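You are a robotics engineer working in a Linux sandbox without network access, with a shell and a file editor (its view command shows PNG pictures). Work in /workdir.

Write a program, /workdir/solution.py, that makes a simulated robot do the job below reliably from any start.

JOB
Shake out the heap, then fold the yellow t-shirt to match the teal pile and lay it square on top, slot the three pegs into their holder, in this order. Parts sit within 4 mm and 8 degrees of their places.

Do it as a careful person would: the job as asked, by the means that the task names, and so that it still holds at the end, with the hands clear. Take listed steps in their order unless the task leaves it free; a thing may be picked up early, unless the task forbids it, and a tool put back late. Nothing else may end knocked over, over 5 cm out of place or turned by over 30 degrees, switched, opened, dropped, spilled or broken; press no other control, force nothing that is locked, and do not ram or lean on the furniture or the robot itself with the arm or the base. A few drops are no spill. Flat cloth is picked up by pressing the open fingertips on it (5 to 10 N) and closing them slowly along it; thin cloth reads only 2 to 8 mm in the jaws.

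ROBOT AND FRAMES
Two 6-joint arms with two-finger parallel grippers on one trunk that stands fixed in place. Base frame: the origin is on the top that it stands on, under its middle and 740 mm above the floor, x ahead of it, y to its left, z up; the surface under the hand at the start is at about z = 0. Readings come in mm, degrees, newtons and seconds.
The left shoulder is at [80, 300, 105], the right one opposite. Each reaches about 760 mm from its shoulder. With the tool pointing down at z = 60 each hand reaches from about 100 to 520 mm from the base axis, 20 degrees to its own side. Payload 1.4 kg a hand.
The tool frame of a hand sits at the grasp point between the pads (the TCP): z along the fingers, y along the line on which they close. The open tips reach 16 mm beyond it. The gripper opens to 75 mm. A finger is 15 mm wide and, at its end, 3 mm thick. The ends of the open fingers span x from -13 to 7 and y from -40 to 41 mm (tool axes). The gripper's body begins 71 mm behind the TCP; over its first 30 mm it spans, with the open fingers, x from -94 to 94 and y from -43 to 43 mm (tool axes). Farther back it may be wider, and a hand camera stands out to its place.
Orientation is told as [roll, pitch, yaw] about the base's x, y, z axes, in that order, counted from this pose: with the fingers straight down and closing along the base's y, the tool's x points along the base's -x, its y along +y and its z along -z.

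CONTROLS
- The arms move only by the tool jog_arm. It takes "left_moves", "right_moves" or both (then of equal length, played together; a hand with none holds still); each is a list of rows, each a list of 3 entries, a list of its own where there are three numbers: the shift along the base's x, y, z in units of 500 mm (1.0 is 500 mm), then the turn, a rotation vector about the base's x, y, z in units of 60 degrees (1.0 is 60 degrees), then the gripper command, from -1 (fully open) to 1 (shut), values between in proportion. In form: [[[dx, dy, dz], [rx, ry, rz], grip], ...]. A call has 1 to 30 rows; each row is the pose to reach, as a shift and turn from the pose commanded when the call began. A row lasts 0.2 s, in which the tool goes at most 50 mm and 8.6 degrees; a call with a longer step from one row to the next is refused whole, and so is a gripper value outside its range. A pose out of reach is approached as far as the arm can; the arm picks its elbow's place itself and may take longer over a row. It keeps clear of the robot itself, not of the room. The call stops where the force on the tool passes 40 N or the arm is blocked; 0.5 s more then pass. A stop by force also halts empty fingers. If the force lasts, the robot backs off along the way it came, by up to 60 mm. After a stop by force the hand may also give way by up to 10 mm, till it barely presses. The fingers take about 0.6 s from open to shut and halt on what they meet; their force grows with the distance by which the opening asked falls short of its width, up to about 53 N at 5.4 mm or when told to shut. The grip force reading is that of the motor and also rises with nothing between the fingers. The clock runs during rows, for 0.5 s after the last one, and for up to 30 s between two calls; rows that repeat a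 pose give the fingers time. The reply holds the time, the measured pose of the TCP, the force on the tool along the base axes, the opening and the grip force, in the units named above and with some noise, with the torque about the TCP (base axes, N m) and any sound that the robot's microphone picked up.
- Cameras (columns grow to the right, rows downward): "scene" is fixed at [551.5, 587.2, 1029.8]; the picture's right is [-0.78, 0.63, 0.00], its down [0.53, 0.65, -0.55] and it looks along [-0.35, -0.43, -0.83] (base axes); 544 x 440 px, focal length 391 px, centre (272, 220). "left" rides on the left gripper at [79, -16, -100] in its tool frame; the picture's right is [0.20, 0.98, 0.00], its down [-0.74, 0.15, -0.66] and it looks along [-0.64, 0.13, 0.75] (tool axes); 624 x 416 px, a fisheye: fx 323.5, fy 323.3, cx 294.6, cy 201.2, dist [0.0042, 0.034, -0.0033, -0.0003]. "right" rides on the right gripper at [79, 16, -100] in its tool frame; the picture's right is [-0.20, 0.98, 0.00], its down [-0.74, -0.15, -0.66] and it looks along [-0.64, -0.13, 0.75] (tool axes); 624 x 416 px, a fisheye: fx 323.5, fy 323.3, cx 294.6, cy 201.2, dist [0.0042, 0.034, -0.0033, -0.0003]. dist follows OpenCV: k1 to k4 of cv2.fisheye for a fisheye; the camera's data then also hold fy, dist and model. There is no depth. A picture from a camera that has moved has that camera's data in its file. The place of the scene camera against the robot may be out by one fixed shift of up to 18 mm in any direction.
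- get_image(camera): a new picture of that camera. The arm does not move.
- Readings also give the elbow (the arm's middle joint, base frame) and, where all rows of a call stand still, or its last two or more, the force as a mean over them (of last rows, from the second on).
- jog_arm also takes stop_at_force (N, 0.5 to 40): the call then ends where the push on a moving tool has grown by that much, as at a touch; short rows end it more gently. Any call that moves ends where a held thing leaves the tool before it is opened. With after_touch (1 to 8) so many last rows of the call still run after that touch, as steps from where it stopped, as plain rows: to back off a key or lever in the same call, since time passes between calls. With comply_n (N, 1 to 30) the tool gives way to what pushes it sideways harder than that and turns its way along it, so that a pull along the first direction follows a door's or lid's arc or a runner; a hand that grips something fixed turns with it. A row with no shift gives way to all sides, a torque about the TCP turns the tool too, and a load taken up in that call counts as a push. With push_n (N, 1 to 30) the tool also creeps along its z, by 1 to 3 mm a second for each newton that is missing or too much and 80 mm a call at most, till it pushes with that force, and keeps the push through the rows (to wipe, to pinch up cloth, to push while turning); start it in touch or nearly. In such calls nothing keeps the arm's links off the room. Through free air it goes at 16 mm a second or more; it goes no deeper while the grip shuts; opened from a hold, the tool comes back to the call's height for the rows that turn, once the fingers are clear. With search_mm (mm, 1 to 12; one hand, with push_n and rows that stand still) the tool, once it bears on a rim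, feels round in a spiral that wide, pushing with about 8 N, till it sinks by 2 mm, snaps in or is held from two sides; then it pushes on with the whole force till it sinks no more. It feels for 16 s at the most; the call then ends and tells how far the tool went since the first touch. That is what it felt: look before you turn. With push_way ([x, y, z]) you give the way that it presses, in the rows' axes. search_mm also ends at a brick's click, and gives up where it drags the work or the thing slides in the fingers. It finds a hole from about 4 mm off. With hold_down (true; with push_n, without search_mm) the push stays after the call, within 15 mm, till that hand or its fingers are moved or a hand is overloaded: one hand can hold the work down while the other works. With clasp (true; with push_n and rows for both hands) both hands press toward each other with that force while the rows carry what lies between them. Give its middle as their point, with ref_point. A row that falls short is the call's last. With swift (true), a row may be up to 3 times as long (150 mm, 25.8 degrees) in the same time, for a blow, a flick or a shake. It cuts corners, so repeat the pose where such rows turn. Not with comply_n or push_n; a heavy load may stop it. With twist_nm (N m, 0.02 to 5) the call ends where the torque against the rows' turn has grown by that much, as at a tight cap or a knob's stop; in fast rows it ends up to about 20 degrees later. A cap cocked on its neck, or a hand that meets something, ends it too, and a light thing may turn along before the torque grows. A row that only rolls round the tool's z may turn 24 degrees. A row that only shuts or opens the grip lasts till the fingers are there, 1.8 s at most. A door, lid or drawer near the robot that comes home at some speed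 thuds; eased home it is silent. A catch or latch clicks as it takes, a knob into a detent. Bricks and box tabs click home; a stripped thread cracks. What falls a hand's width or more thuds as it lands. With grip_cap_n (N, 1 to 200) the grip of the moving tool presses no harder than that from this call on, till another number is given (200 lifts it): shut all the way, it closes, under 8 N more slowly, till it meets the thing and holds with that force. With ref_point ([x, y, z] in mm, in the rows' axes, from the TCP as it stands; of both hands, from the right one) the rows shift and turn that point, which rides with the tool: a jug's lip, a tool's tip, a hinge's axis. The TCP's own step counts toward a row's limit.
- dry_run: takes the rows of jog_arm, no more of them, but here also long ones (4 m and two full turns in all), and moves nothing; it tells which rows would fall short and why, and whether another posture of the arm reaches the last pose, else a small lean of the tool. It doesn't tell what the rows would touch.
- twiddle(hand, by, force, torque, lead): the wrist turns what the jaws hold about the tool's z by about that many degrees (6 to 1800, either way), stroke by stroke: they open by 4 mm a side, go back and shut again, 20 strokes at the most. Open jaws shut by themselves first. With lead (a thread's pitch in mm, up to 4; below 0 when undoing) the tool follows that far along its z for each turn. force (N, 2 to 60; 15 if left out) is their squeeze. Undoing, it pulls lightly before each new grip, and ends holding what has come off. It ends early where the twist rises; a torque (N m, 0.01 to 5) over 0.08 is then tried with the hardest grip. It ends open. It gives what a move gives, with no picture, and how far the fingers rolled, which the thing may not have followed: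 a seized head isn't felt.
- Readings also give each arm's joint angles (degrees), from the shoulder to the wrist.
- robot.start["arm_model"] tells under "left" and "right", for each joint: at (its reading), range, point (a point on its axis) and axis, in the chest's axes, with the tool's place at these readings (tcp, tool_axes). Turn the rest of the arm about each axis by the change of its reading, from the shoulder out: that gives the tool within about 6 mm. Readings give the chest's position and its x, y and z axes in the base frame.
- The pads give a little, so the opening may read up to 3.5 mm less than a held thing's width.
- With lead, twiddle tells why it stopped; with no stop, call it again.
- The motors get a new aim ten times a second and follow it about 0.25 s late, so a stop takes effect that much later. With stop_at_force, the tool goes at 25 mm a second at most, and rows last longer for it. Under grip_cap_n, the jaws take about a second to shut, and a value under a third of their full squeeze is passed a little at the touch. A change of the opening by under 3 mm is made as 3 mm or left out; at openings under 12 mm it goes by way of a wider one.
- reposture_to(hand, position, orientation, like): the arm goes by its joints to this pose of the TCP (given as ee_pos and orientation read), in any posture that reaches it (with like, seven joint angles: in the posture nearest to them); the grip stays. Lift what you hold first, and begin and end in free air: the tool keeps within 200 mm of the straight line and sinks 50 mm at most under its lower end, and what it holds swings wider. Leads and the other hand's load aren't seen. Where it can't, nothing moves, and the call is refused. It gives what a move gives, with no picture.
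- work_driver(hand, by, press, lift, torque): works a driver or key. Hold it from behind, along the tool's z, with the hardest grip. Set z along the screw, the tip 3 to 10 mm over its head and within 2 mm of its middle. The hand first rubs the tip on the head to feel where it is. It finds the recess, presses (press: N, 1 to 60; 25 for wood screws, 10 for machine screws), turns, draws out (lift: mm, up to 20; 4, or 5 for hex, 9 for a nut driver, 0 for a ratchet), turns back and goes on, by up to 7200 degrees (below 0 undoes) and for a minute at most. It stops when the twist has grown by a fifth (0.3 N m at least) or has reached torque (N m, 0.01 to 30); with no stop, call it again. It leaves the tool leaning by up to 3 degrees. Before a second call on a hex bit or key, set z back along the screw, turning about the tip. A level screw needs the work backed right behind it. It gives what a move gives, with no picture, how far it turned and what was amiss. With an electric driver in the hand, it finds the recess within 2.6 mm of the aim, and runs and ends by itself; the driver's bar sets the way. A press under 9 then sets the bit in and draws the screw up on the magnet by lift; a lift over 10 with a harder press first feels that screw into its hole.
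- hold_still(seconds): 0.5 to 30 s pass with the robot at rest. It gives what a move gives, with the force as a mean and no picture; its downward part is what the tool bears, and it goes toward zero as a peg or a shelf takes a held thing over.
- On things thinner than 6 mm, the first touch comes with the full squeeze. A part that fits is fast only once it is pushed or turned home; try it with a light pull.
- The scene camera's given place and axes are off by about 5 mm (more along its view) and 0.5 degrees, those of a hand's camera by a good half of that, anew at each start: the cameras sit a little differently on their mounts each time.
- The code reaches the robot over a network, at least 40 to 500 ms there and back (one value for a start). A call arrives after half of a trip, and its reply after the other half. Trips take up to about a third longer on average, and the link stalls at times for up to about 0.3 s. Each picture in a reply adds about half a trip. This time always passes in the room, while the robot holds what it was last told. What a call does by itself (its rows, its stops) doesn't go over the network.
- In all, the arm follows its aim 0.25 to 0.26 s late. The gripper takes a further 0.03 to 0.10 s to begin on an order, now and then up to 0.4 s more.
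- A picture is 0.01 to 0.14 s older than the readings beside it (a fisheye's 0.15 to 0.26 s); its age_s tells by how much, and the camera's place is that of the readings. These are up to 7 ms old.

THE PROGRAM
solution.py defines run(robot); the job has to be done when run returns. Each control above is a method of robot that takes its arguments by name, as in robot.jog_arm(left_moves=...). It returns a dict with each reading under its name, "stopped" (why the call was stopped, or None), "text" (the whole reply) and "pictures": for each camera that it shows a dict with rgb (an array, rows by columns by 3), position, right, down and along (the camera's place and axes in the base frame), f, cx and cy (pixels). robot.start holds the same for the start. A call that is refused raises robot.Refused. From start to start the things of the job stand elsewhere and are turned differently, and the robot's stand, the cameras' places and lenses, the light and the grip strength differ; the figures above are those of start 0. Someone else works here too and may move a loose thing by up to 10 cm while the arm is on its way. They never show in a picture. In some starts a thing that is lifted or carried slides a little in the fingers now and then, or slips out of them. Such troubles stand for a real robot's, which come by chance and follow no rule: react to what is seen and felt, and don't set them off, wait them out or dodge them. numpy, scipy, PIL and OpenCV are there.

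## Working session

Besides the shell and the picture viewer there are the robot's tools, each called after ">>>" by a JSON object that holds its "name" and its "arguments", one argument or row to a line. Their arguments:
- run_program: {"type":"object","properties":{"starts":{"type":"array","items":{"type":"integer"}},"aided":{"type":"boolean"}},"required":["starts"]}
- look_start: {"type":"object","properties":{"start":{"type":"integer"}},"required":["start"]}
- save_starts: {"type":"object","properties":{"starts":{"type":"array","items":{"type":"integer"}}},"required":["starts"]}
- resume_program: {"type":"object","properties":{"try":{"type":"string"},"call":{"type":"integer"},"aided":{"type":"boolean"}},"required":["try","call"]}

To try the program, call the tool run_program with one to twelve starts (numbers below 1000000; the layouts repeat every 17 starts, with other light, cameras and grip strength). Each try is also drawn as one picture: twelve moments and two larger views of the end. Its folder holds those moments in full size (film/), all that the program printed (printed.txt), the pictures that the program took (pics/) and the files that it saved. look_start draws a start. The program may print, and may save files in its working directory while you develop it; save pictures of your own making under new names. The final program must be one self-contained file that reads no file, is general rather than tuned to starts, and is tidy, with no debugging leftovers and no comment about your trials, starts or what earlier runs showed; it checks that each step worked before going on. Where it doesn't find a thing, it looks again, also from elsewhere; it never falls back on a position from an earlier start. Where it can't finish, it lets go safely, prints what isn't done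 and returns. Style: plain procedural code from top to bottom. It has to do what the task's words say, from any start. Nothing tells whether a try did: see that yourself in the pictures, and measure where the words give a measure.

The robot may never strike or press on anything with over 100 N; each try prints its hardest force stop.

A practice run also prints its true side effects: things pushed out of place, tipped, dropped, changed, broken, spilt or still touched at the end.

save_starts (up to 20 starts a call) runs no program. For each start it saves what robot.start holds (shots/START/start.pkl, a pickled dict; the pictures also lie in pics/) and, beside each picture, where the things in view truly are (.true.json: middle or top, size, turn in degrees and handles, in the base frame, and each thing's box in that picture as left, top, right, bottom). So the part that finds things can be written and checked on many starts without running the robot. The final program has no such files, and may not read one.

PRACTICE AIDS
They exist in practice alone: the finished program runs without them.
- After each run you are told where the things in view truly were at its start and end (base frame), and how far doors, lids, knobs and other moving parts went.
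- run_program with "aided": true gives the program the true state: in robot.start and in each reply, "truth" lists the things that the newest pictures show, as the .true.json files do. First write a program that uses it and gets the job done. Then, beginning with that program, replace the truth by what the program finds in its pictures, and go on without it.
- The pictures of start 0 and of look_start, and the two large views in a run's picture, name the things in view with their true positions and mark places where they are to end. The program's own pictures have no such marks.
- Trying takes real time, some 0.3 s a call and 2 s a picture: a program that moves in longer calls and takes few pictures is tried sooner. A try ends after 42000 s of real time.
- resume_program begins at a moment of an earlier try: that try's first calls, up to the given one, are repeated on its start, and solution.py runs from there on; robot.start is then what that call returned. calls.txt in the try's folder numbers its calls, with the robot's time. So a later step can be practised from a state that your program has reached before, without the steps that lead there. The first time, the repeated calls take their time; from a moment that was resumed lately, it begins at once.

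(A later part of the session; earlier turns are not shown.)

>>> {"name": "run_program", "arguments": {
  "starts": [1,4,8,13,15,16,18,21,25,30,32,33],
  "aided": true
}}

```text
start 1: the program ran to its end; ended at 304 s after 158 calls; force stops 0; side effects: none; picture: runs/023_start1/film.png
truly, at the start (base frame, mm): yellow t-shirt middle [347.0, 174.0, 33.0], its own corners (two of the hem, then the upper outer ends) [[412.0, 177.0, 2.0], [357.0, 179.0, 1.0], [319.0, 272.0, 1.0], [404.0, 96.0, 6.0]], the middle of its top edge [265.0, 180.0, 2.0], 20% lying open; peg holder middle [500.0, -392.0, 8.0], turned 86.0 degrees; red peg middle [501.0, -587.0, 17.0], turned 93.0 degrees; red peg middle [498.0, -540.0, 17.0], turned 93.0 degrees; red peg middle [496.0, -493.0, 17.0], turned 93.0 degrees; folded teal t-shirt middle [275.0, -494.0, 39.0], turned 96.0 degrees; folded teal t-shirt middle [274.0, -501.0, 18.0], turned 93.0 degrees; laundry board middle [278.0, -497.0, 4.0], turned 95.0 degrees; checked napkin middle [223.0, -722.0, 25.0], its own corners [[254.0, -725.0, 1.0], [195.0, -649.0, 5.0], [148.0, -725.0, 39.0], [313.0, -754.0, 2.0]], 20% lying open; clothes peg board middle [498.0, -540.0, 4.0], turned 93.0 degrees
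truly, at the end (base frame, mm): yellow t-shirt middle [258.0, 3.0, 14.0], its own corners (two of the hem, then the upper outer ends) [[406.0, 31.0, 11.0], [285.0, -178.0, 2.0], [329.0, -76.0, 1.0], [224.0, 129.0, 19.0]], the middle of its top edge [284.0, 97.0, 3.0], 47% lying open; peg holder middle [500.0, -392.0, 8.0], turned 86.0 degrees; red peg middle [501.0, -587.0, 17.0], turned 93.0 degrees; red peg middle [498.0, -540.0, 17.0], turned 93.0 degrees; red peg middle [496.0, -493.0, 17.0], turned 93.0 degrees; folded teal t-shirt middle [275.0, -494.0, 39.0], turned 96.0 degrees; folded teal t-shirt middle [274.0, -501.0, 18.0], turned 93.0 degrees; laundry board middle [278.0, -497.0, 4.0], turned 95.0 degrees; checked napkin middle [223.0, -722.0, 25.0], its own corners [[254.0, -725.0, 1.0], [195.0, -649.0, 5.0], [148.0, -725.0, 39.0], [313.0, -754.0, 2.0]], 20% lying open; clothes peg board middle [498.0, -540.0, 4.0], turned 93.0 degrees
Trying again, as the cloth slipped from the fingers
STOPPED the shirt does not come to lie flat

start 4: the program ran to its end; ended at 72 s after 57 calls; force stops 0; side effects: tee on the floor; picture: runs/023_start4/film.png
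truly, at the start (base frame, mm): yellow t-shirt middle [347.0, 174.0, 33.0], its own corners (two of the hem, then the upper outer ends) [[412.0, 177.0, 2.0], [357.0, 179.0, 1.0], [319.0, 272.0, 1.0], [404.0, 96.0, 6.0]], the middle of its top edge [265.0, 180.0, 2.0], 20% lying open; peg holder middle [497.0, -395.0, 8.0], turned 90.0 degrees; red peg middle [499.0, -588.0, 17.0], turned 90.0 degrees; red peg middle [499.0, -541.0, 17.0], turned 90.0 degrees; red peg middle [499.0, -494.0, 17.0], turned 90.0 degrees; folded teal t-shirt middle [277.0, -469.0, 39.0], turned 95.0 degrees; folded teal t-shirt middle [276.0, -475.0, 18.0], turned 93.0 degrees; laundry board middle [280.0, -471.0, 4.0], turned 94.0 degrees; checked napkin middle [223.0, -722.0, 25.0], its own corners [[254.0, -725.0, 1.0], [195.0, -649.0, 5.0], [148.0, -725.0, 39.0], [313.0, -754.0, 2.0]], 20% lying open; clothes peg board middle [499.0, -541.0, 4.0], turned 90.0 degrees
truly, at the end (base frame, mm): yellow t-shirt middle [329.0, 490.0, -720.0], its own corners (two of the hem, then the upper outer ends) [[243.0, 425.0, -706.0], [373.0, 502.0, -706.0], [467.0, 477.0, -734.0], [144.0, 527.0, -730.0]], the middle of its top edge [276.0, 456.0, -738.0], 26% lying open; peg holder middle [497.0, -395.0, 8.0], turned 90.0 degrees; red peg middle [499.0, -588.0, 17.0], turned 90.0 degrees; red peg middle [499.0, -541.0, 17.0], turned 90.0 degrees; red peg middle [499.0, -494.0, 17.0], turned 90.0 degrees; folded teal t-shirt middle [277.0, -469.0, 39.0], turned 95.0 degrees; folded teal t-shirt middle [276.0, -475.0, 18.0], turned 93.0 degrees; laundry board middle [280.0, -471.0, 4.0], turned 94.0 degrees; checked napkin middle [223.0, -722.0, 25.0], its own corners [[254.0, -725.0, 1.0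], [195.0, -649.0, 5.0], [148.0, -725.0, 39.0], [313.0, -754.0, 2.0]], 20% lying open; clothes peg board middle [499.0, -541.0, 4.0], turned 90.0 degrees
Trying again, as the cloth slipped from the fingers
Trying again, as the fingers do not get hold of the cloth
STOPPED the yellow shirt is not in sight

start 8: the program ran to its end; ended at 266 s after 206 calls; force stops 0; side effects: none; picture: runs/023_start8/film.png
truly, at the start (base frame, mm): yellow t-shirt middle [347.0, 174.0, 33.0], its own corners (two of the hem, then the upper outer ends) [[412.0, 177.0, 2.0], [357.0, 179.0, 1.0], [319.0, 272.0, 1.0], [404.0, 96.0, 6.0]], the middle of its top edge [265.0, 180.0, 2.0], 20% lying open; peg holder middle [497.0, -396.0, 8.0], turned 86.0 degrees; red peg middle [497.0, -587.0, 17.0], turned 90.0 degrees; red peg middle [497.0, -540.0, 17.0], turned 90.0 degrees; red peg middle [497.0, -493.0, 17.0], turned 90.0 degrees; folded teal t-shirt middle [284.0, -476.0, 39.0], turned 95.0 degrees; folded teal t-shirt middle [283.0, -482.0, 18.0], turned 92.0 degrees; laundry board middle [287.0, -479.0, 4.0], turned 93.0 degrees; checked napkin middle [223.0, -722.0, 25.0], its own corners [[254.0, -725.0, 1.0], [195.0, -649.0, 5.0], [148.0, -725.0, 39.0], [313.0, -754.0, 2.0]], 20% lying open; clothes peg board middle [497.0, -540.0, 4.0], turned 90.0 degrees
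truly, at the end (base frame, mm): yellow t-shirt middle [213.0, -557.0, 51.0], its own corners (two of the hem, then the upper outer ends) [[198.0, -625.0, 4.0], [164.0, -484.0, 11.0], [159.0, -459.0, 31.0], [224.0, -622.0, 11.0]], the middle of its top edge [185.0, -569.0, 12.0], 23% lying open; peg holder middle [497.0, -396.0, 8.0], turned 86.0 degrees; red peg middle [497.0, -587.0, 17.0], turned 90.0 degrees; red peg middle [497.0, -540.0, 17.0], turned 90.0 degrees; red peg middle [497.0, -493.0, 17.0], turned 90.0 degrees; folded teal t-shirt middle [284.0, -476.0, 39.0], turned 95.0 degrees; folded teal t-shirt middle [283.0, -482.0, 18.0], turned 92.0 degrees; laundry board middle [287.0, -479.0, 4.0], turned 93.0 degrees; checked napkin middle [223.0, -722.0, 25.0], its own corners [[254.0, -725.0, 1.0], [195.0, -651.0, 3.0], [148.0, -725.0, 39.0], [313.0, -754.0, 2.0]], 20% lying open; clothes peg board middle [497.0, -540.0, 4.0], turned 90.0 degrees

start 13: the program ran to its end; ended at 323 s after 204 calls; force stops 0; side effects: none; picture: runs/023_start13/film.png
truly, at the start (base frame, mm): yellow t-shirt middle [347.0, 174.0, 33.0], its own corners (two of the hem, then the upper outer ends) [[412.0, 177.0, 2.0], [357.0, 179.0, 1.0], [319.0, 272.0, 1.0], [404.0, 96.0, 6.0]], the middle of its top edge [265.0, 180.0, 2.0], 20% lying open; peg holder middle [505.0, -397.0, 8.0], turned 88.0 degrees; red peg middle [489.0, -597.0, 17.0], turned 89.0 degrees; red peg middle [489.0, -550.0, 17.0], turned 89.0 degrees; red peg middle [490.0, -503.0, 17.0], turned 89.0 degrees; folded teal t-shirt middle [279.0, -495.0, 39.0], turned 89.0 degrees; folded teal t-shirt middle [280.0, -497.0, 18.0], turned 87.0 degrees; laundry board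 middle [281.0, -498.0, 4.0], turned 88.0 degrees; checked napkin middle [223.0, -722.0, 25.0], its own corners [[254.0, -725.0, 1.0], [195.0, -649.0, 5.0], [148.0, -725.0, 39.0], [313.0, -754.0, 2.0]], 20% lying open; clothes peg board middle [489.0, -550.0, 4.0], turned 89.0 degrees
truly, at the end (base frame, mm): yellow t-shirt middle [259.0, -494.0, 65.0], its own corners (two of the hem, then the upper outer ends) [[215.0, -558.0, 69.0], [231.0, -445.0, 67.0], [229.0, -498.0, 51.0], [246.0, -558.0, 54.0]], the middle of its top edge [238.0, -433.0, 51.0], 28% lying open; peg holder middle [505.0, -397.0, 8.0], turned 88.0 degrees; red peg middle [489.0, -597.0, 17.0], turned 89.0 degrees; red peg middle [489.0, -550.0, 17.0], turned 89.0 degrees; red peg middle [490.0, -503.0, 17.0], turned 89.0 degrees; folded teal t-shirt middle [279.0, -495.0, 39.0], turned 89.0 degrees; folded teal t-shirt middle [280.0, -497.0, 18.0], turned 87.0 degrees; laundry board middle [281.0, -498.0, 4.0], turned 88.0 degrees; checked napkin middle [223.0, -722.0, 25.0], its own corners [[254.0, -725.0, 1.0], [195.0, -649.0, 5.0], [148.0, -725.0, 39.0], [313.0, -754.0, 2.0]], 20% lying open; clothes peg board middle [489.0, -550.0, 4.0], turned 89.0 degrees

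start 15: the program ran to its end; ended at 281 s after 199 calls; force stops 0; side effects: none; picture: runs/023_start15/film.png
truly, at the start (base frame, mm): yellow t-shirt middle [347.0, 174.0, 33.0], its own corners (two of the hem, then the upper outer ends) [[412.0, 177.0, 2.0], [357.0, 179.0, 1.0], [319.0, 272.0, 1.0], [404.0, 96.0, 6.0]], the middle of its top edge [265.0, 180.0, 2.0], 20% lying open; peg holder middle [497.0, -395.0, 8.0], turned 90.0 degrees; red peg middle [497.0, -587.0, 17.0], turned 90.0 degrees; red peg middle [497.0, -540.0, 17.0], turned 90.0 degrees; red peg middle [497.0, -493.0, 17.0], turned 90.0 degrees; folded teal t-shirt middle [290.0, -496.0, 39.0], turned 89.0 degrees; folded teal t-shirt middle [291.0, -498.0, 18.0], turned 87.0 degrees; laundry board middle [292.0, -499.0, 4.0], turned 88.0 degrees; checked napkin middle [223.0, -722.0, 25.0], its own corners [[254.0, -725.0, 1.0], [195.0, -649.0, 5.0], [148.0, -725.0, 39.0], [313.0, -754.0, 2.0]], 20% lying open; clothes peg board middle [497.0, -540.0, 4.0], turned 90.0 degrees
truly, at the end (base frame, mm): yellow t-shirt middle [298.0, -503.0, 65.0], its own corners (two of the hem, then the upper outer ends) [[217.0, -576.0, 67.0], [220.0, -443.0, 58.0], [251.0, -487.0, 62.0], [272.0, -589.0, 66.0]], the middle of its top edge [185.0, -505.0, 51.0], 31% lying open; peg holder middle [497.0, -395.0, 8.0], turned 90.0 degrees; red peg middle [497.0, -587.0, 17.0], turned 90.0 degrees; red peg middle [497.0, -540.0, 17.0], turned 90.0 degrees; red peg middle [497.0, -493.0, 17.0], turned 90.0 degrees; folded teal t-shirt middle [290.0, -496.0, 39.0], turned 89.0 degrees; folded teal t-shirt middle [291.0, -498.0, 18.0], turned 87.0 degrees; laundry board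 middle [292.0, -499.0, 4.0], turned 88.0 degrees; checked napkin middle [223.0, -722.0, 25.0], its own corners [[254.0, -725.0, 1.0], [195.0, -649.0, 5.0], [148.0, -725.0, 39.0], [313.0, -754.0, 2.0]], 20% lying open; clothes peg board middle [497.0, -540.0, 4.0], turned 90.0 degrees

start 16: the program ran to its end; ended at 305 s after 225 calls; force stops 0; side effects: none; picture: runs/023_start16/film.png
truly, at the start (base frame, mm): yellow t-shirt middle [347.0, 174.0, 33.0], its own corners (two of the hem, then the upper outer ends) [[412.0, 177.0, 2.0], [357.0, 179.0, 1.0], [319.0, 272.0, 1.0], [404.0, 96.0, 6.0]], the middle of its top edge [265.0, 180.0, 2.0], 20% lying open; peg holder middle [497.0, -395.0, 8.0], turned 90.0 degrees; red peg middle [507.0, -586.0, 17.0], turned 89.0 degrees; red peg middle [508.0, -539.0, 17.0], turned 89.0 degrees; red peg middle [508.0, -492.0, 17.0], turned 89.0 degrees; folded teal t-shirt middle [274.0, -451.0, 39.0], turned 97.0 degrees; folded teal t-shirt middle [274.0, -458.0, 18.0], turned 95.0 degrees; laundry board middle [278.0, -453.0, 4.0], turned 96.0 degrees; checked napkin middle [223.0, -722.0, 25.0], its own corners [[254.0, -725.0, 1.0], [195.0, -649.0, 5.0], [148.0, -725.0, 39.0], [313.0, -754.0, 2.0]], 20% lying open; clothes peg board middle [508.0, -539.0, 4.0], turned 89.0 degrees
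truly, at the end (base frame, mm): yellow t-shirt middle [269.0, -464.0, 62.0], its own corners (two of the hem, then the upper outer ends) [[168.0, -543.0, 56.0], [172.0, -418.0, 52.0], [214.0, -497.0, 62.0], [228.0, -485.0, 58.0]], the middle of its top edge [173.0, -476.0, 62.0], 28% lying open; peg holder middle [497.0, -395.0, 8.0], turned 90.0 degrees; red peg middle [507.0, -586.0, 17.0], turned 89.0 degrees; red peg middle [508.0, -539.0, 17.0], turned 89.0 degrees; red peg middle [508.0, -492.0, 17.0], turned 89.0 degrees; folded teal t-shirt middle [275.0, -451.0, 39.0], turned 97.0 degrees; folded teal t-shirt middle [274.0, -458.0, 18.0], turned 95.0 degrees; laundry board middle [278.0, -453.0, 4.0], turned 96.0 degrees; checked napkin middle [223.0, -722.0, 25.0], its own corners [[254.0, -725.0, 1.0], [195.0, -649.0, 5.0], [148.0, -725.0, 39.0], [313.0, -754.0, 2.0]], 20% lying open; clothes peg board middle [508.0, -539.0, 4.0], turned 89.0 degrees

start 18: the program ran to its end; ended at 300 s after 202 calls; force stops 0; side effects: none; picture: runs/023_start18/film.png
truly, at the start (base frame, mm): yellow t-shirt middle [347.0, 174.0, 33.0], its own corners (two of the hem, then the upper outer ends) [[412.0, 177.0, 2.0], [357.0, 179.0, 1.0], [319.0, 272.0, 1.0], [404.0, 96.0, 6.0]], the middle of its top edge [265.0, 180.0, 2.0], 20% lying open; peg holder middle [500.0, -392.0, 8.0], turned 86.0 degrees; red peg middle [501.0, -587.0, 17.0], turned 93.0 degrees; red peg middle [498.0, -540.0, 17.0], turned 93.0 degrees; red peg middle [496.0, -493.0, 17.0], turned 93.0 degrees; folded teal t-shirt middle [275.0, -494.0, 39.0], turned 96.0 degrees; folded teal t-shirt middle [274.0, -501.0, 18.0], turned 93.0 degrees; laundry board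 middle [278.0, -497.0, 4.0], turned 95.0 degrees; checked napkin middle [223.0, -722.0, 25.0], its own corners [[254.0, -725.0, 1.0], [195.0, -649.0, 5.0], [148.0, -725.0, 39.0], [313.0, -754.0, 2.0]], 20% lying open; clothes peg board middle [498.0, -540.0, 4.0], turned 93.0 degrees
truly, at the end (base frame, mm): yellow t-shirt middle [267.0, -507.0, 64.0], its own corners (two of the hem, then the upper outer ends) [[174.0, -581.0, 62.0], [179.0, -453.0, 53.0], [229.0, -470.0, 56.0], [238.0, -593.0, 63.0]], the middle of its top edge [165.0, -495.0, 51.0], 28% lying open; peg holder middle [500.0, -392.0, 8.0], turned 86.0 degrees; red peg middle [501.0, -587.0, 17.0], turned 93.0 degrees; red peg middle [498.0, -540.0, 17.0], turned 93.0 degrees; red peg middle [496.0, -493.0, 17.0], turned 93.0 degrees; folded teal t-shirt middle [275.0, -494.0, 39.0], turned 96.0 degrees; folded teal t-shirt middle [275.0, -501.0, 18.0], turned 93.0 degrees; laundry board middle [278.0, -497.0, 4.0], turned 95.0 degrees; checked napkin middle [223.0, -722.0, 25.0], its own corners [[254.0, -725.0, 1.0], [195.0, -649.0, 5.0], [148.0, -725.0, 39.0], [313.0, -754.0, 2.0]], 20% lying open; clothes peg board middle [498.0, -540.0, 4.0], turned 93.0 degrees

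start 21: the program ran to its end; ended at 289 s after 221 calls; force stops 0; side effects: none; picture: runs/023_start21/film.png
truly, at the start (base frame, mm): yellow t-shirt middle [347.0, 174.0, 33.0], its own corners (two of the hem, then the upper outer ends) [[412.0, 177.0, 2.0], [357.0, 179.0, 1.0], [319.0, 272.0, 1.0], [404.0, 96.0, 6.0]], the middle of its top edge [265.0, 180.0, 2.0], 20% lying open; peg holder middle [497.0, -395.0, 8.0], turned 90.0 degrees; red peg middle [499.0, -588.0, 17.0], turned 90.0 degrees; red peg middle [499.0, -541.0, 17.0], turned 90.0 degrees; red peg middle [499.0, -494.0, 17.0], turned 90.0 degrees; folded teal t-shirt middle [277.0, -469.0, 39.0], turned 95.0 degrees; folded teal t-shirt middle [276.0, -475.0, 18.0], turned 93.0 degrees; laundry board middle [280.0, -471.0, 4.0], turned 94.0 degrees; checked napkin middle [223.0, -722.0, 25.0], its own corners [[254.0, -725.0, 1.0], [195.0, -649.0, 5.0], [148.0, -725.0, 39.0], [313.0, -754.0, 2.0]], 20% lying open; clothes peg board middle [499.0, -541.0, 4.0], turned 90.0 degrees
truly, at the end (base frame, mm): yellow t-shirt middle [361.0, -438.0, 47.0], its own corners (two of the hem, then the upper outer ends) [[272.0, -510.0, 51.0], [419.0, -372.0, 24.0], [356.0, -396.0, 51.0], [204.0, -550.0, 56.0]], the middle of its top edge [322.0, -409.0, 52.0], 34% lying open; peg holder middle [497.0, -395.0, 8.0], turned 90.0 degrees; red peg middle [499.0, -588.0, 17.0], turned 90.0 degrees; red peg middle [499.0, -541.0, 17.0], turned 90.0 degrees; red peg middle [499.0, -494.0, 17.0], turned 90.0 degrees; folded teal t-shirt middle [277.0, -469.0, 39.0], turned 95.0 degrees; folded teal t-shirt middle [276.0, -475.0, 18.0], turned 93.0 degrees; laundry board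 middle [280.0, -471.0, 4.0], turned 94.0 degrees; clothes peg board middle [499.0, -541.0, 4.0], turned 90.0 degrees; checked napkin middle [223.0, -722.0, 25.0], its own corners [[254.0, -725.0, 1.0], [195.0, -649.0, 5.0], [148.0, -725.0, 39.0], [313.0, -754.0, 2.0]], 20% lying open

start 25: the program ran to its end; ended at 278 s after 205 calls; force stops 0; side effects: none; picture: runs/023_start25/film.png
truly, at the start (base frame, mm): yellow t-shirt middle [347.0, 174.0, 33.0], its own corners (two of the hem, then the upper outer ends) [[412.0, 177.0, 2.0], [357.0, 179.0, 1.0], [319.0, 272.0, 1.0], [404.0, 96.0, 6.0]], the middle of its top edge [265.0, 180.0, 2.0], 20% lying open; peg holder middle [497.0, -396.0, 8.0], turned 86.0 degrees; red peg middle [497.0, -587.0, 17.0], turned 90.0 degrees; red peg middle [497.0, -540.0, 17.0], turned 90.0 degrees; red peg middle [497.0, -493.0, 17.0], turned 90.0 degrees; folded teal t-shirt middle [284.0, -476.0, 39.0], turned 95.0 degrees; folded teal t-shirt middle [283.0, -482.0, 18.0], turned 92.0 degrees; laundry board middle [287.0, -479.0, 4.0], turned 93.0 degrees; checked napkin middle [223.0, -722.0, 25.0], its own corners [[254.0, -725.0, 1.0], [195.0, -649.0, 5.0], [148.0, -725.0, 39.0], [313.0, -754.0, 2.0]], 20% lying open; clothes peg board middle [497.0, -540.0, 4.0], turned 90.0 degrees
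truly, at the end (base frame, mm): yellow t-shirt middle [289.0, -486.0, 65.0], its own corners (two of the hem, then the upper outer ends) [[206.0, -561.0, 68.0], [191.0, -439.0, 62.0], [244.0, -478.0, 55.0], [284.0, -520.0, 77.0]], the middle of its top edge [180.0, -482.0, 52.0], 29% lying open; peg holder middle [497.0, -396.0, 8.0], turned 86.0 degrees; red peg middle [497.0, -587.0, 17.0], turned 90.0 degrees; red peg middle [497.0, -540.0, 17.0], turned 90.0 degrees; red peg middle [497.0, -493.0, 17.0], turned 90.0 degrees; folded teal t-shirt middle [284.0, -476.0, 39.0], turned 95.0 degrees; folded teal t-shirt middle [283.0, -482.0, 18.0], turned 92.0 degrees; laundry board middle [287.0, -479.0, 4.0], turned 93.0 degrees; checked napkin middle [223.0, -722.0, 25.0], its own corners [[254.0, -725.0, 1.0], [195.0, -649.0, 5.0], [148.0, -725.0, 39.0], [313.0, -754.0, 2.0]], 20% lying open; clothes peg board middle [497.0, -540.0, 4.0], turned 90.0 degrees

start 30: the program ran to its end; ended at 285 s after 213 calls; force stops 0; side effects: none; picture: runs/023_start30/film.png
truly, at the start (base frame, mm): yellow t-shirt middle [347.0, 174.0, 33.0], its own corners (two of the hem, then the upper outer ends) [[412.0, 177.0, 2.0], [357.0, 179.0, 1.0], [319.0, 272.0, 1.0], [404.0, 96.0, 6.0]], the middle of its top edge [265.0, 180.0, 2.0], 20% lying open; peg holder middle [505.0, -397.0, 8.0], turned 88.0 degrees; red peg middle [489.0, -597.0, 17.0], turned 89.0 degrees; red peg middle [489.0, -550.0, 17.0], turned 89.0 degrees; red peg middle [490.0, -503.0, 17.0], turned 89.0 degrees; folded teal t-shirt middle [279.0, -495.0, 39.0], turned 89.0 degrees; folded teal t-shirt middle [280.0, -497.0, 18.0], turned 87.0 degrees; laundry board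 middle [281.0, -498.0, 4.0], turned 88.0 degrees; checked napkin middle [223.0, -722.0, 25.0], its own corners [[254.0, -725.0, 1.0], [195.0, -649.0, 5.0], [148.0, -725.0, 39.0], [313.0, -754.0, 2.0]], 20% lying open; clothes peg board middle [489.0, -550.0, 4.0], turned 89.0 degrees
truly, at the end (base frame, mm): yellow t-shirt middle [271.0, -508.0, 62.0], its own corners (two of the hem, then the upper outer ends) [[179.0, -597.0, 42.0], [213.0, -443.0, 51.0], [209.0, -506.0, 63.0], [279.0, -539.0, 56.0]], the middle of its top edge [171.0, -495.0, 51.0], 29% lying open; peg holder middle [505.0, -397.0, 8.0], turned 88.0 degrees; red peg middle [489.0, -597.0, 17.0], turned 89.0 degrees; red peg middle [489.0, -550.0, 17.0], turned 89.0 degrees; red peg middle [490.0, -503.0, 17.0], turned 89.0 degrees; folded teal t-shirt middle [279.0, -495.0, 39.0], turned 89.0 degrees; folded teal t-shirt middle [280.0, -497.0, 18.0], turned 87.0 degrees; laundry board middle [281.0, -498.0, 4.0], turned 88.0 degrees; checked napkin middle [223.0, -722.0, 25.0], its own corners [[254.0, -725.0, 1.0], [195.0, -649.0, 5.0], [148.0, -725.0, 39.0], [313.0, -754.0, 2.0]], 20% lying open; clothes peg board middle [489.0, -550.0, 4.0], turned 89.0 degrees

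start 32: the program ran to its end; ended at 361 s after 209 calls; force stops 0; side effects: none; picture: runs/023_start32/film.png
truly, at the start (base frame, mm): yellow t-shirt middle [347.0, 174.0, 33.0], its own corners (two of the hem, then the upper outer ends) [[412.0, 177.0, 2.0], [357.0, 179.0, 1.0], [319.0, 272.0, 1.0], [404.0, 96.0, 6.0]], the middle of its top edge [265.0, 180.0, 2.0], 20% lying open; peg holder middle [497.0, -395.0, 8.0], turned 90.0 degrees; red peg middle [497.0, -587.0, 17.0], turned 90.0 degrees; red peg middle [497.0, -540.0, 17.0], turned 90.0 degrees; red peg middle [497.0, -493.0, 17.0], turned 90.0 degrees; folded teal t-shirt middle [290.0, -496.0, 39.0], turned 89.0 degrees; folded teal t-shirt middle [291.0, -498.0, 18.0], turned 87.0 degrees; laundry board middle [292.0, -499.0, 4.0], turned 88.0 degrees; checked napkin middle [223.0, -722.0, 25.0], its own corners [[254.0, -725.0, 1.0], [195.0, -649.0, 5.0], [148.0, -725.0, 39.0], [313.0, -754.0, 2.0]], 20% lying open; clothes peg board middle [497.0, -540.0, 4.0], turned 90.0 degrees
truly, at the end (base frame, mm): yellow t-shirt middle [269.0, -503.0, 65.0], its own corners (two of the hem, then the upper outer ends) [[203.0, -545.0, 53.0], [210.0, -442.0, 55.0], [192.0, -498.0, 65.0], [209.0, -533.0, 55.0]], the middle of its top edge [191.0, -482.0, 51.0], 28% lying open; peg holder middle [497.0, -395.0, 8.0], turned 90.0 degrees; red peg middle [497.0, -587.0, 17.0], turned 90.0 degrees; red peg middle [497.0, -540.0, 17.0], turned 90.0 degrees; red peg middle [497.0, -493.0, 17.0], turned 90.0 degrees; folded teal t-shirt middle [290.0, -496.0, 39.0], turned 89.0 degrees; folded teal t-shirt middle [291.0, -498.0, 18.0], turned 87.0 degrees; laundry board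 middle [292.0, -499.0, 4.0], turned 88.0 degrees; checked napkin middle [223.0, -722.0, 25.0], its own corners [[254.0, -725.0, 1.0], [195.0, -649.0, 5.0], [148.0, -725.0, 39.0], [313.0, -754.0, 2.0]], 20% lying open; clothes peg board middle [497.0, -540.0, 4.0], turned 90.0 degrees

start 33: the program ran to its end; ended at 282 s after 205 calls; force stops 0; side effects: none; picture: runs/023_start33/film.png
truly, at the start (base frame, mm): yellow t-shirt middle [347.0, 174.0, 33.0], its own corners (two of the hem, then the upper outer ends) [[412.0, 177.0, 2.0], [357.0, 179.0, 1.0], [319.0, 272.0, 1.0], [404.0, 96.0, 6.0]], the middle of its top edge [265.0, 180.0, 2.0], 20% lying open; peg holder middle [497.0, -395.0, 8.0], turned 90.0 degrees; red peg middle [507.0, -586.0, 17.0], turned 89.0 degrees; red peg middle [508.0, -539.0, 17.0], turned 89.0 degrees; red peg middle [508.0, -492.0, 17.0], turned 89.0 degrees; folded teal t-shirt middle [274.0, -451.0, 39.0], turned 97.0 degrees; folded teal t-shirt middle [274.0, -458.0, 18.0], turned 95.0 degrees; laundry board middle [278.0, -453.0, 4.0], turned 96.0 degrees; checked napkin middle [223.0, -722.0, 25.0], its own corners [[254.0, -725.0, 1.0], [195.0, -649.0, 5.0], [148.0, -725.0, 39.0], [313.0, -754.0, 2.0]], 20% lying open; clothes peg board middle [508.0, -539.0, 4.0], turned 89.0 degrees
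truly, at the end (base frame, mm): yellow t-shirt middle [268.0, -463.0, 62.0], its own corners (two of the hem, then the upper outer ends) [[188.0, -550.0, 57.0], [168.0, -446.0, 61.0], [220.0, -482.0, 55.0], [275.0, -542.0, 59.0]], the middle of its top edge [159.0, -453.0, 55.0], 29% lying open; peg holder middle [497.0, -395.0, 8.0], turned 90.0 degrees; red peg middle [507.0, -586.0, 17.0], turned 89.0 degrees; red peg middle [508.0, -539.0, 17.0], turned 89.0 degrees; red peg middle [508.0, -492.0, 17.0], turned 89.0 degrees; folded teal t-shirt middle [275.0, -451.0, 39.0], turned 97.0 degrees; folded teal t-shirt middle [274.0, -458.0, 18.0], turned 95.0 degrees; laundry board middle [278.0, -453.0, 4.0], turned 96.0 degrees; checked napkin middle [223.0, -722.0, 25.0], its own corners [[254.0, -725.0, 1.0], [195.0, -649.0, 5.0], [148.0, -725.0, 39.0], [313.0, -754.0, 2.0]], 20% lying open; clothes peg board middle [508.0, -539.0, 4.0], turned 89.0 degrees
```

```bash
cd /workdir; cat dev/sh2.py; cat dev/tr.py; for s in 1 4 8 13 15 16 18 21 25 30 32 33; do echo "== $s"; grep -E "^  (calibrated|sleeves|spread|edges|half|packet|pile|STACK|line)|SETB|STOP|MISS" runs/023_start$s/log.txt | cut -c1-170; done
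```

```text
# sh2.py out pattern-of-tags runs...   top views (scene + survey) per run, one row per run
import sys,pickle,cv2,numpy as np,re,os
ns={}; exec(open('/workdir/src/a_arm.py').read()+open('/workdir/src/b_see.py').read()+open('/workdir/src/e_pegs.py').read(),ns)
def load(d):
    return [(t,c,r,dict(p,rgb=cv2.imdecode(p['rgb'],1))) for t,c,r,p in pickle.load(open(d+'/log.pkl','rb'))]
def tv(p,c=(350,20),half=(250,280),step=2.2,z=5):
    v=ns['top_view'](p,ns['grid'](np.array(c,float),half,step),z)[::-1,::-1]
    return np.ascontiguousarray(np.clip(v,0,255).astype(np.uint8)[:,:,::-1])
def label(im,s): cv2.putText(im,s,(2,11),0,.38,(0,0,0),3); cv2.putText(im,s,(2,11),0,.38,(255,255,255),1); return im
def tile(rows):
    w=max(sum(i.shape[1] for i in r) for r in rows if r)
    out=[]
    for r in rows:
        if not r: continue
        h=max(i.shape[0] for i in r); x=np.hstack([np.pad(i,((0,h-i.shape[0]),(0,0),(0,0))) for i in r]); out.append(np.pad(x,((0,0),(0,w-x.shape[1]),(0,0))))
    return np.vstack(out)
if __name__=='__main__':
    out,pat=sys.argv[1:3]; step=float(os.environ.get('STEP',2.2)); a,b=map(int,os.environ.get('SL','0,99').split(',')); per=int(os.environ.get('PER',1))
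    c=eval(os.environ.get('C','350,20')); half=eval(os.environ.get('H','250,280')); z=float(os.environ.get('Z',5))
    rows=[]
    for d in sys.argv[3:]:
        rows.append([label(tv(p,c,half,step,z),'%s #%d %s'%(d.split('start')[-1],r['n'],t[:14])) for t,cm,r,p in [e for e in load(d) if re.search(pat,e[0]+'_'+e[1])][a:b]])
    rows=[sum(rows[i:i+per],[]) for i in range(0,len(rows),per)]
    cv2.imwrite(out,tile(rows),[1,88])
import sys; sys.path.insert(0,'/workdir/dev')
from sh2 import *
for d in sys.argv[1:]:
    print('==',d)
    seen=None
    for t,c,r,p in load(d):
        if c=='scene' and r.get('truth') and not t.startswith(('slot','see_pile','shake')) and t not in('stack','stack.see_pile'):
            y=[k for k in r['truth'] if 'yellow' in k['name']]
            if not y or y[0]['corners']==seen: continue
            y=y[0]; seen=y['corners']; C=np.array(y['corners'])[:,:2]
            print(' #%d %s'%(r['n'],t[:14]),'c',np.round(y['centre']).astype(int),'corners',C.astype(int).tolist(),'sides',np.linalg.norm(C-np.roll(C,1,0),axis=1).round().astype(int),'top',y['top_z'],'neck',np.round(y['neck']).astype(int), {k:v for k,v in y.items() if k not in('name','box','centre','corners','top_z','neck','own_corners','lies_open')})
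== 1
  pile scene [ 284.34 -508.04] [1.   0.06] 209.01 176.28
  pile hand [ 269. -472.] 5.4 214.0 174.0
SETBACK the cloth slipped from the fingers
MISS ['left']
  line [418. 179.] -80.4 width 284.0 length 430.0 filled 0.99
MISS ['left', 'right']
MISS ['right']
  line [427. 214.] -116.4 width 270.0 length 255.0 filled 0.14
MISS ['right']
  line [462.  54.] 167.2 width 177.0 length 200.0 filled 0.0
STOPPED the shirt does not come to lie flat
== 4
  pile scene [ 274.09 -448.58] [1.   0.06] 221.15 173.35
  pile hand [ 261. -485.] 3.6 220.0 178.0
SETBACK the cloth slipped from the fingers
MISS ['left']
MISS ['left']
MISS ['left']
SETBACK the fingers do not get hold of the cloth
STOPPED the yellow shirt is not in sight
== 8
  pile scene [ 282.11 -466.32] [1.   0.08] 213.09 176.39
  pile hand [ 273. -467.] 5.9 210.0 177.0
  line [280.  62.] -4.9 width 317.0 length 297.0 filled 0.44
  line [166.  40.] -0.8 width 317.0 length 440.0 filled 1.0
  sleeves [210. 216.]
  spread pull 28.0 excess 7 span 418.0 tension -0.0
  line [173.  18.] 2.9 width 321.0 length 413.0 filled 1.0
  sleeves [224. 225.]
  calibrated grow -1.6 left [ 1.8 16.  88.4] 863
  line [166.   2.] 3.4 width 319.0 length 411.0 filled 1.0
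MISS ['left']
  edges left [90, 94, 98, 101, 99, 95, 93]
  edges right [86, 84, 91, 87, 85, 95, 92]
  edges left [85, 90, 95, 99, 99, 94, 91]
  half aside 5.0 span 110.0 length 441.0
  packet [252.  12.] 3.1 213.0 215.0 fill 0.9 neck (np.float32(1.2460375), array([203.82571287,  25.71636667]))
  pile scene [ 280.9  -478.92] [1.   0.09] 214.21 176.18
  pile hand [ 292. -472.] 7.3 215.0 190.0
  STACK near/far -182.0 106.0 right/left -175.0 32.0 turn -18.0 289.0 188.0 fill 0.54 neck (np.float32(0.3582453), array([ 259.85433326, -511.39965476]))
== 13
  pile scene [ 287. -501.] [ 1. -0.] 206.0 174.0
  pile hand [ 278. -505.] -0.7 229.0 185.0
  line [312.  33.] -6.2 width 315.0 length 284.0 filled 0.41
  line [179. -11.] 1.3 width 317.0 length 442.0 filled 1.0
  sleeves [210. 193.]
  spread pull 31.0 excess 7 span 426.0 tension 1.0
  line [206. -22.] 2.9 width 319.0 length 420.0 filled 1.0
  sleeves [250. 218.]
  spread pull 10.0 excess 5 span 441.0 tension -2.0
  line [214. -12.] 2.0 width 321.0 length 415.0 filled 1.0
  sleeves [250. 231.]
  calibrated grow 0.0 left [1.6 3.2 7.1] 759
  line [193. -12.] 1.1 width 322.0 length 413.0 filled 1.0
  edges left [86, 87, 90, 90, 89, 90, 91]
  edges right [97, 94, 97, 95, 94, 95, 96]
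  edges left [81, 82, 85, 87, 88, 89, 88]
  half aside -1.0 span 131.0 length 428.0
  packet [224. -21.] -1.4 202.0 198.0 fill 0.93 neck (np.float32(0.5467266), array([168.71190593,   3.37140123]))
  pile scene [ 262.29 -502.67] [ 1.   -0.03] 208.15 173.1
  pile hand [ 264. -505.] -0.0 220.0 180.0
  STACK near/far -125.0 93.0 right/left -107.0 125.0 turn 1.0 217.0 232.0 fill 0.79 neck (np.float32(0.3108142), array([ 204.29168701, -514.6652832 ]))
== 15
  pile scene [ 290.7  -497.16] [ 1.   -0.02] 215.49 177.5
  pile hand [ 282. -484.] 1.2 212.0 173.0
  line [279.  51.] -4.8 width 323.0 length 305.0 filled 0.47
  line [156.  13.] 4.3 width 326.0 length 442.0 filled 1.0
  sleeves [236. 224.]
  spread pull 10.0 excess 4 span 438.0 tension -0.0
  line [156.  12.] 4.3 width 327.0 length 440.0 filled 1.0
  sleeves [245. 224.]
  calibrated grow -3.3 left [1.2 2.6 6.3] 809
  line [158.   3.] 4.2 width 323.0 length 436.0 filled 1.0
  edges left [92, 93, 95, 95, 94, 93, 86]
  edges right [93, 100, 96, 92, 89, 98, 89]
  edges left [86, 88, 92, 94, 93, 91, 84]
MISS ['left']
  half aside -3.0 span 112.0 length 438.0
  packet [237.   3.] 3.4 220.0 216.0 fill 0.89 neck (np.float32(1.3536739), array([192.15509442,   2.64092289]))
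  pile scene [ 290.69 -501.27] [ 1.   -0.01] 214.85 175.2
  pile hand [ 294. -496.] -0.0 214.0 182.0
  STACK near/far -112.0 114.0 right/left -128.0 110.0 turn 3.0 223.0 238.0 fill 0.85 neck (np.float32(1.6633677), array([ 245.69171143, -504.27087402]))
== 16
  pile scene [ 273.23 -464.27] [1.   0.04] 206.65 167.92
  pile hand [ 263. -457.] 11.8 216.0 178.0
  line [288.  31.] -3.6 width 326.0 length 292.0 filled 0.43
  line [133. -10.] -1.0 width 322.0 length 445.0 filled 1.0
  sleeves [198. 212.]
  spread pull 31.0 excess 8 span 423.0 tension -1.0
  line [163. -13.] -1.4 width 325.0 length 408.0 filled 1.0
  line [132.  -5.] -3.0 width 307.0 length 436.0 filled 1.0
  sleeves [215. 198.]
  spread pull 32.0 excess 6 span 428.0 tension 2.0
  line [134.  -7.] -2.9 width 325.0 length 444.0 filled 1.0
  sleeves [252. 244.]
  calibrated grow -1.2 left [ 2.3  5.5 11.1] 738
  line [154.  -1.] -3.4 width 318.0 length 430.0 filled 1.0
  edges left [84, 86, 86, 86, 85, 86, 85]
  edges right [88, 89, 91, 91, 91, 94, 96]
  edges left [81, 84, 85, 87, 86, 87, 86]
MISS ['left']
  half aside 3.0 span 136.0 length 446.0
  packet [250. -12.] -3.0 218.0 195.0 fill 0.88 neck (np.float32(1.451549), array([192.2921405 ,  -2.66051153]))
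  pile scene [ 290.81 -449.23] [1.   0.03] 199.03 163.33
  pile hand [ 269. -451.] 8.3 218.0 180.0
  STACK near/far -113.0 107.0 right/left -128.0 102.0 turn 7.0 216.0 229.0 fill 0.79 neck (np.float32(3.2303114), array([ 211.90627079, -474.22659457]))
== 18
  pile scene [ 270.83 -515.77] [1.   0.04] 213.87 170.46
  pile hand [ 272. -479.] 3.8 213.0 174.0
  line [278.   9.] -1.0 width 326.0 length 300.0 filled 0.47
  line [141.   3.] -0.8 width 324.0 length 439.0 filled 1.0
  sleeves [199. 214.]
  spread pull 34.0 excess 9 span 422.0 tension 3.0
  line [163.   1.] 1.8 width 325.0 length 411.0 filled 1.0
  line [105.   2.] -0.8 width 326.0 length 448.0 filled 1.0
  sleeves [215. 226.]
  calibrated grow -1.6 left [1.3 2.8 8.6] 751
  line [122.  11.] -1.1 width 323.0 length 443.0 filled 1.0
  edges left [90, 92, 90, 93, 94, 94, 95]
  edges right [91, 90, 93, 89, 90, 93, 98]
  edges left [81, 86, 89, 91, 94, 95, 94]
  half aside -2.0 span 153.0 length 437.0
  packet [221.   9.] 0.7 218.0 210.0 fill 0.89 neck (np.float32(1.5152397), array([170.10103097,  29.68288229]))
  pile scene [ 289.14 -498.96] [1.   0.04] 210.65 168.04
  pile hand [ 285. -488.] 7.9 216.0 175.0
  STACK near/far -124.0 95.0 right/left -142.0 95.0 turn -2.0 213.0 239.0 fill 0.82 neck (np.float32(1.4747957), array([ 226.95178423, -489.12727445]))
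== 21
  pile scene [ 278.03 -469.44] [1.   0.06] 219.2 178.28
  pile hand [ 259. -484.] 3.6 213.0 168.0
  line [281.  30.] -3.4 width 326.0 length 286.0 filled 0.4
  line [135. -10.] -1.1 width 324.0 length 454.0 filled 1.0
  sleeves [216. 203.]
  spread pull 27.0 excess 8 span 423.0 tension 0.0
  line [186. -13.] -1.4 width 327.0 length 392.0 filled 0.94
  line [145.  -1.] -2.2 width 310.0 length 434.0 filled 1.0
  sleeves [216. 186.]
  spread pull 34.0 excess 6 span 428.0 tension 1.0
  line [155.  -8.] -1.8 width 319.0 length 420.0 filled 1.0
  sleeves [253. 228.]
  calibrated grow -3.6 left [1.6 3.4 9.8] 803
  line [162. -13.] -3.0 width 316.0 length 417.0 filled 1.0
  edges left [80, 86, 91, 97, 96, 96, 94]
  edges right [99, 101, 100, 94, 87, 85, 66]
  edges left [77, 85, 93, 100, 102, 107, 107]
  half aside -13.0 span 143.0 length 428.0
  packet [178. -22.] -1.9 255.0 209.0 fill 0.88 neck (np.float32(1.2825193), array([113.62332959,  -0.97851478]))
  pile scene [ 275.02 -473.35] [1.   0.05] 219.43 177.98
  pile hand [ 259. -474.] 3.0 217.0 179.0
  STACK near/far -92.0 204.0 right/left -115.0 127.0 turn 2.0 293.0 243.0 fill 0.7 neck (np.float32(0.32524484), array([ 249.32442934, -478.44370464]))
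== 25
  pile scene [ 299.96 -474.08] [1.   0.07] 209.01 181.34
  pile hand [ 277. -463.] 6.5 215.0 174.0
  line [328.  67.] -6.4 width 320.0 length 289.0 filled 0.38
  line [174.  18.] 2.8 width 329.0 length 447.0 filled 1.0
  sleeves [223. 234.]
  spread pull 13.0 excess 6 span 423.0 tension 0.0
  line [177.  18.] 3.1 width 330.0 length 442.0 filled 1.0
  sleeves [242. 239.]
  calibrated grow -1.5 left [ 1.6  3.5 13.4] 781
  line [154.   3.] 4.0 width 322.0 length 432.0 filled 1.0
  edges right [87, 87, 86, 81, 79, 82, 80]
  edges left [84, 90, 94, 97, 96, 96, 95]
  edges right [84, 85, 84, 80, 79, 83, 78]
MISS ['left']
  half aside -3.0 span 102.0 length 442.0
  packet [237.  14.] 1.3 213.0 200.0 fill 0.93 neck (np.float32(1.2020788), array([192.70995686,  13.02685044]))
  pile scene [ 285.81 -477.43] [1.  0.1] 206.11 178.59
  pile hand [ 289. -472.] 6.1 217.0 186.0
  STACK near/far -113.0 107.0 right/left -115.0 103.0 turn 1.0 218.0 218.0 fill 0.86 neck (np.float32(2.1622217), array([ 222.19969031, -470.4232801 ]))
== 30
  pile scene [ 278. -497.] [ 1. -0.] 216.0 174.0
  pile hand [ 283. -508.] -2.3 223.0 180.0
MISS ['left']
  line [247.  17.] -4.4 width 323.0 length 325.0 filled 0.65
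  line [155.  11.] 0.8 width 326.0 length 454.0 filled 1.0
  sleeves [220. 254.]
  spread pull 10.0 excess 8 span 418.0 tension -1.0
  line [158.  11.] 0.3 width 327.0 length 446.0 filled 1.0
  sleeves [256. 249.]
  calibrated grow -1.8 left [ 2.   4.7 16.5] 786
  line [156.  -8.] 0.0 width 317.0 length 440.0 filled 1.0
  edges left [83, 85, 87, 87, 87, 89, 89]
  edges right [98, 96, 98, 92, 90, 90, 96]
  edges left [80, 84, 84, 86, 84, 84, 84]
  half aside 0.0 span 122.0 length 442.0
  packet [250. -13.] 1.2 212.0 212.0 fill 0.88 neck (np.float32(1.5406122), array([205.67124006,  -8.87271457]))
  pile scene [ 270.82 -501.16] [ 1.   -0.06] 217.44 168.85
  pile hand [ 267. -505.] -0.0 216.0 176.0
  STACK near/far -121.0 109.0 right/left -135.0 117.0 turn -1.0 229.0 252.0 fill 0.76 neck (np.float32(1.6072878), array([ 207.82458496, -506.15692139]))
== 32
  pile scene [ 292. -486.] [1. 0.] 204.0 176.0
  pile hand [ 278. -486.] -0.0 216.0 176.0
  line [304.  48.] -3.5 width 321.0 length 287.0 filled 0.42
  line [162.  23.] 1.0 width 324.0 length 441.0 filled 1.0
  sleeves [232. 215.]
  spread pull 19.0 excess 5 span 430.0 tension -1.0
  line [181.   8.] 3.0 width 326.0 length 433.0 filled 1.0
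  sleeves [250. 225.]
  spread pull 10.0 excess 4 span 449.0 tension -0.0
  line [185.   4.] 3.7 width 328.0 length 434.0 filled 1.0
  sleeves [256. 235.]
  calibrated grow -1.6 left [ 1.3  3.  50.1] 815
  line [180. -16.] 4.1 width 321.0 length 428.0 filled 1.0
  edges left [90, 91, 91, 93, 92, 88, 85]
  edges right [90, 91, 90, 90, 90, 94, 93]
  edges left [84, 85, 87, 87, 85, 85, 83]
  half aside 2.0 span 120.0 length 445.0
  packet [238. -22.] 1.7 187.0 195.0 fill 0.84 neck (np.float32(0.75365305), array([212.51876296,  13.51709488]))
  pile scene [ 290. -496.] [ 1. -0.] 200.0 176.0
  pile hand [ 292. -495.] -0.0 216.0 178.0
  STACK near/far -129.0 87.0 right/left -117.0 113.0 turn 2.0 211.0 231.0 fill 0.83 neck (np.float32(0.2732177), array([ 255., -500.]))
== 33
  pile scene [ 269.18 -445.4 ] [0.99 0.12] 212.77 176.7
  pile hand [ 266. -451.] 8.1 219.0 189.0
  line [312.  56.] -5.7 width 320.0 length 290.0 filled 0.38
  line [157.  18.] 2.0 width 317.0 length 438.0 filled 1.0
  sleeves [225. 211.]
  spread pull 32.0 excess 6 span 425.0 tension 1.0
  line [179.   2.] 5.5 width 326.0 length 399.0 filled 0.99
  line [157.  19.] -2.7 width 330.0 length 437.0 filled 1.0
  sleeves [241. 214.]
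  calibrated grow -2.6 left [ 1.6  3.4 62.3] 819
  line [158.   1.] -2.1 width 326.0 length 432.0 filled 1.0
  edges left [74, 77, 79, 75, 84, 87, 85]
  edges right [90, 94, 98, 96, 93, 95, 99]
  edges left [70, 73, 78, 75, 85, 87, 85]
  half aside -1.0 span 144.0 length 440.0
  packet [245.  -7.] -3.5 209.0 200.0 fill 0.94 neck (np.float32(1.4565048), array([200.06649276,  13.02220759]))
  pile scene [ 269.7  -455.95] [0.99 0.12] 212.9 176.02
  pile hand [ 267. -450.] 8.7 215.0 176.0
  STACK near/far -120.0 92.0 right/left -127.0 100.0 turn -1.0 212.0 227.0 fill 0.84 neck (np.float32(1.652394), array([ 205.75448719, -440.93079261]))
```

```bash
cd /workdir; R=$(for s in 8 13 15 16 18 21 25 30 32 33; do echo runs/023_start$s; done); ls runs/023_start25 | cut -c1-60 | tr '\n' ' '; STEP=2 C=340,0 H=260,140 PER=2 Z=10 python dev/sh2.py /tmp/a.jpg 'fold_(sides|in_half).sharpened' $R
```

```text
calls.txt film film.png log.pkl log.txt pics printed.txt solution.py v002_see_pile_scene.jpg v005_see_pile.sharpened.look_down_right.jpg v008_choose_lane.look_down_right.jpg v010_shake_out.see_shirt_scene.jpg v013_shake_out.take_heap.see_heap_left.jpg v015_shake_out.take_heap.take_left.jpg v016_shake_out.take_heap.take_right.jpg v030_shake_out.see_shirt_scene.jpg v033_shake_out.front_is_up.look_down_left.jpg v035_shake_out.lay_in_lane.take_hem_left.jpg v036_shake_out.lay_in_lane.take_hem_right.jpg v038_shake_out.lay_in_lane.take_hem_left.jpg v039_shake_out.lay_in_lane.take_hem_right.jpg v046_shake_out.see_shirt_scene.jpg v049_shake_out.front_is_up.look_down_left.jpg v051_shake_out.spread_sleeves.take_left.jpg v052_shake_out.spread_sleeves.take_right.jpg v054_shake_out.spread_sleeves.take_left.jpg v055_shake_out.spread_sleeves.take_right.jpg v062_shake_out.see_shirt_scene.jpg v065_shake_out.front_is_up.look_down_left.jpg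 v067_calibrate_scene.jpg v070_calibrate.look_down_left.jpg v073_calibrate.look_down_left.jpg v076_calibrate.look_down_left.jpg v079_calibrate.look_down_left.jpg v082_calibrate.look_down_left.jpg v085_calibrate.look_down_left.jpg v089_calibrate.look_down_right.jpg v092_calibrate.look_down_right.jpg v095_calibrate.look_down_right.jpg v098_calibrate.look_down_right.jpg v101_calibrate.look_down_right.jpg v104_calibrate.look_down_right.jpg v107_fold_sides.see_shirt_scene.jpg v110_fold_sides.fold_side.take_left.jpg v113_fold_sides.fold_side.take_left.jpg v116_fold_sides.fold_side.take_right.jpg v119_fold_sides.fold_side.take_right.jpg v121_fold_sides.fold_side.fold_right.jpg v122_fold_sides.fold_side.fold_left.jpg v125_fold_sides.see_shirt_scene.jpg v128_fold_sides.sharpened.look_down_right.jpg v131_fold_sides.fold_side.take_right.jpg v134_fold_sides.fold_side.take_right.jpg v137_fold_sides.fold_side.take_left.jpg v140_fold_sides.fold_side.take_left.jpg v142_fold_sides.fold_side.fold_left.jpg v143_fold_sides.fold_side.fold_right.jpg v146_fold_sides.see_shirt_scene.jpg v149_fold_sides.sharpened.look_down_right.jpg v151_fold_in_half.take.pinch_left.jpg v152_fold_in_half.take.pinch_right.jpg v155_fold_in_half.take.pinch_left.jpg v156_fold_in_half.take.pinch_right.jpg v157_fold_in_half.take.let_go_left.jpg v160_fold_in_half.take.pinch_left.jpg v163_fold_in_half.take.pinch_left.jpg v165_fold_in_half.fold.let_go_left.jpg v166_fold_in_half.fold.let_go_right.jpg v169_fold_in_half.see_shirt_scene.jpg v172_fold_in_half.sharpened.look_down_right.jpg v174_stack.see_pile_scene.jpg v177_stack.see_pile.sharpened_right.jpg v179_stack.take.pinch_left.jpg v182_stack.take.pinch_left.jpg v184_stack.take.pinch_right.jpg v187_stack.take.pinch_right.jpg v190_stack_scene.jpg v191_stack_right.jpg v193_stack_scene.jpg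 v194_stack_left.jpg v195_stack_right.jpg v196_stack.let_go_left.jpg v198_stack.let_go_right.jpg v202_see_stack_scene.jpg v205_see_stack.sharpened.look_down_right.jpg 
```

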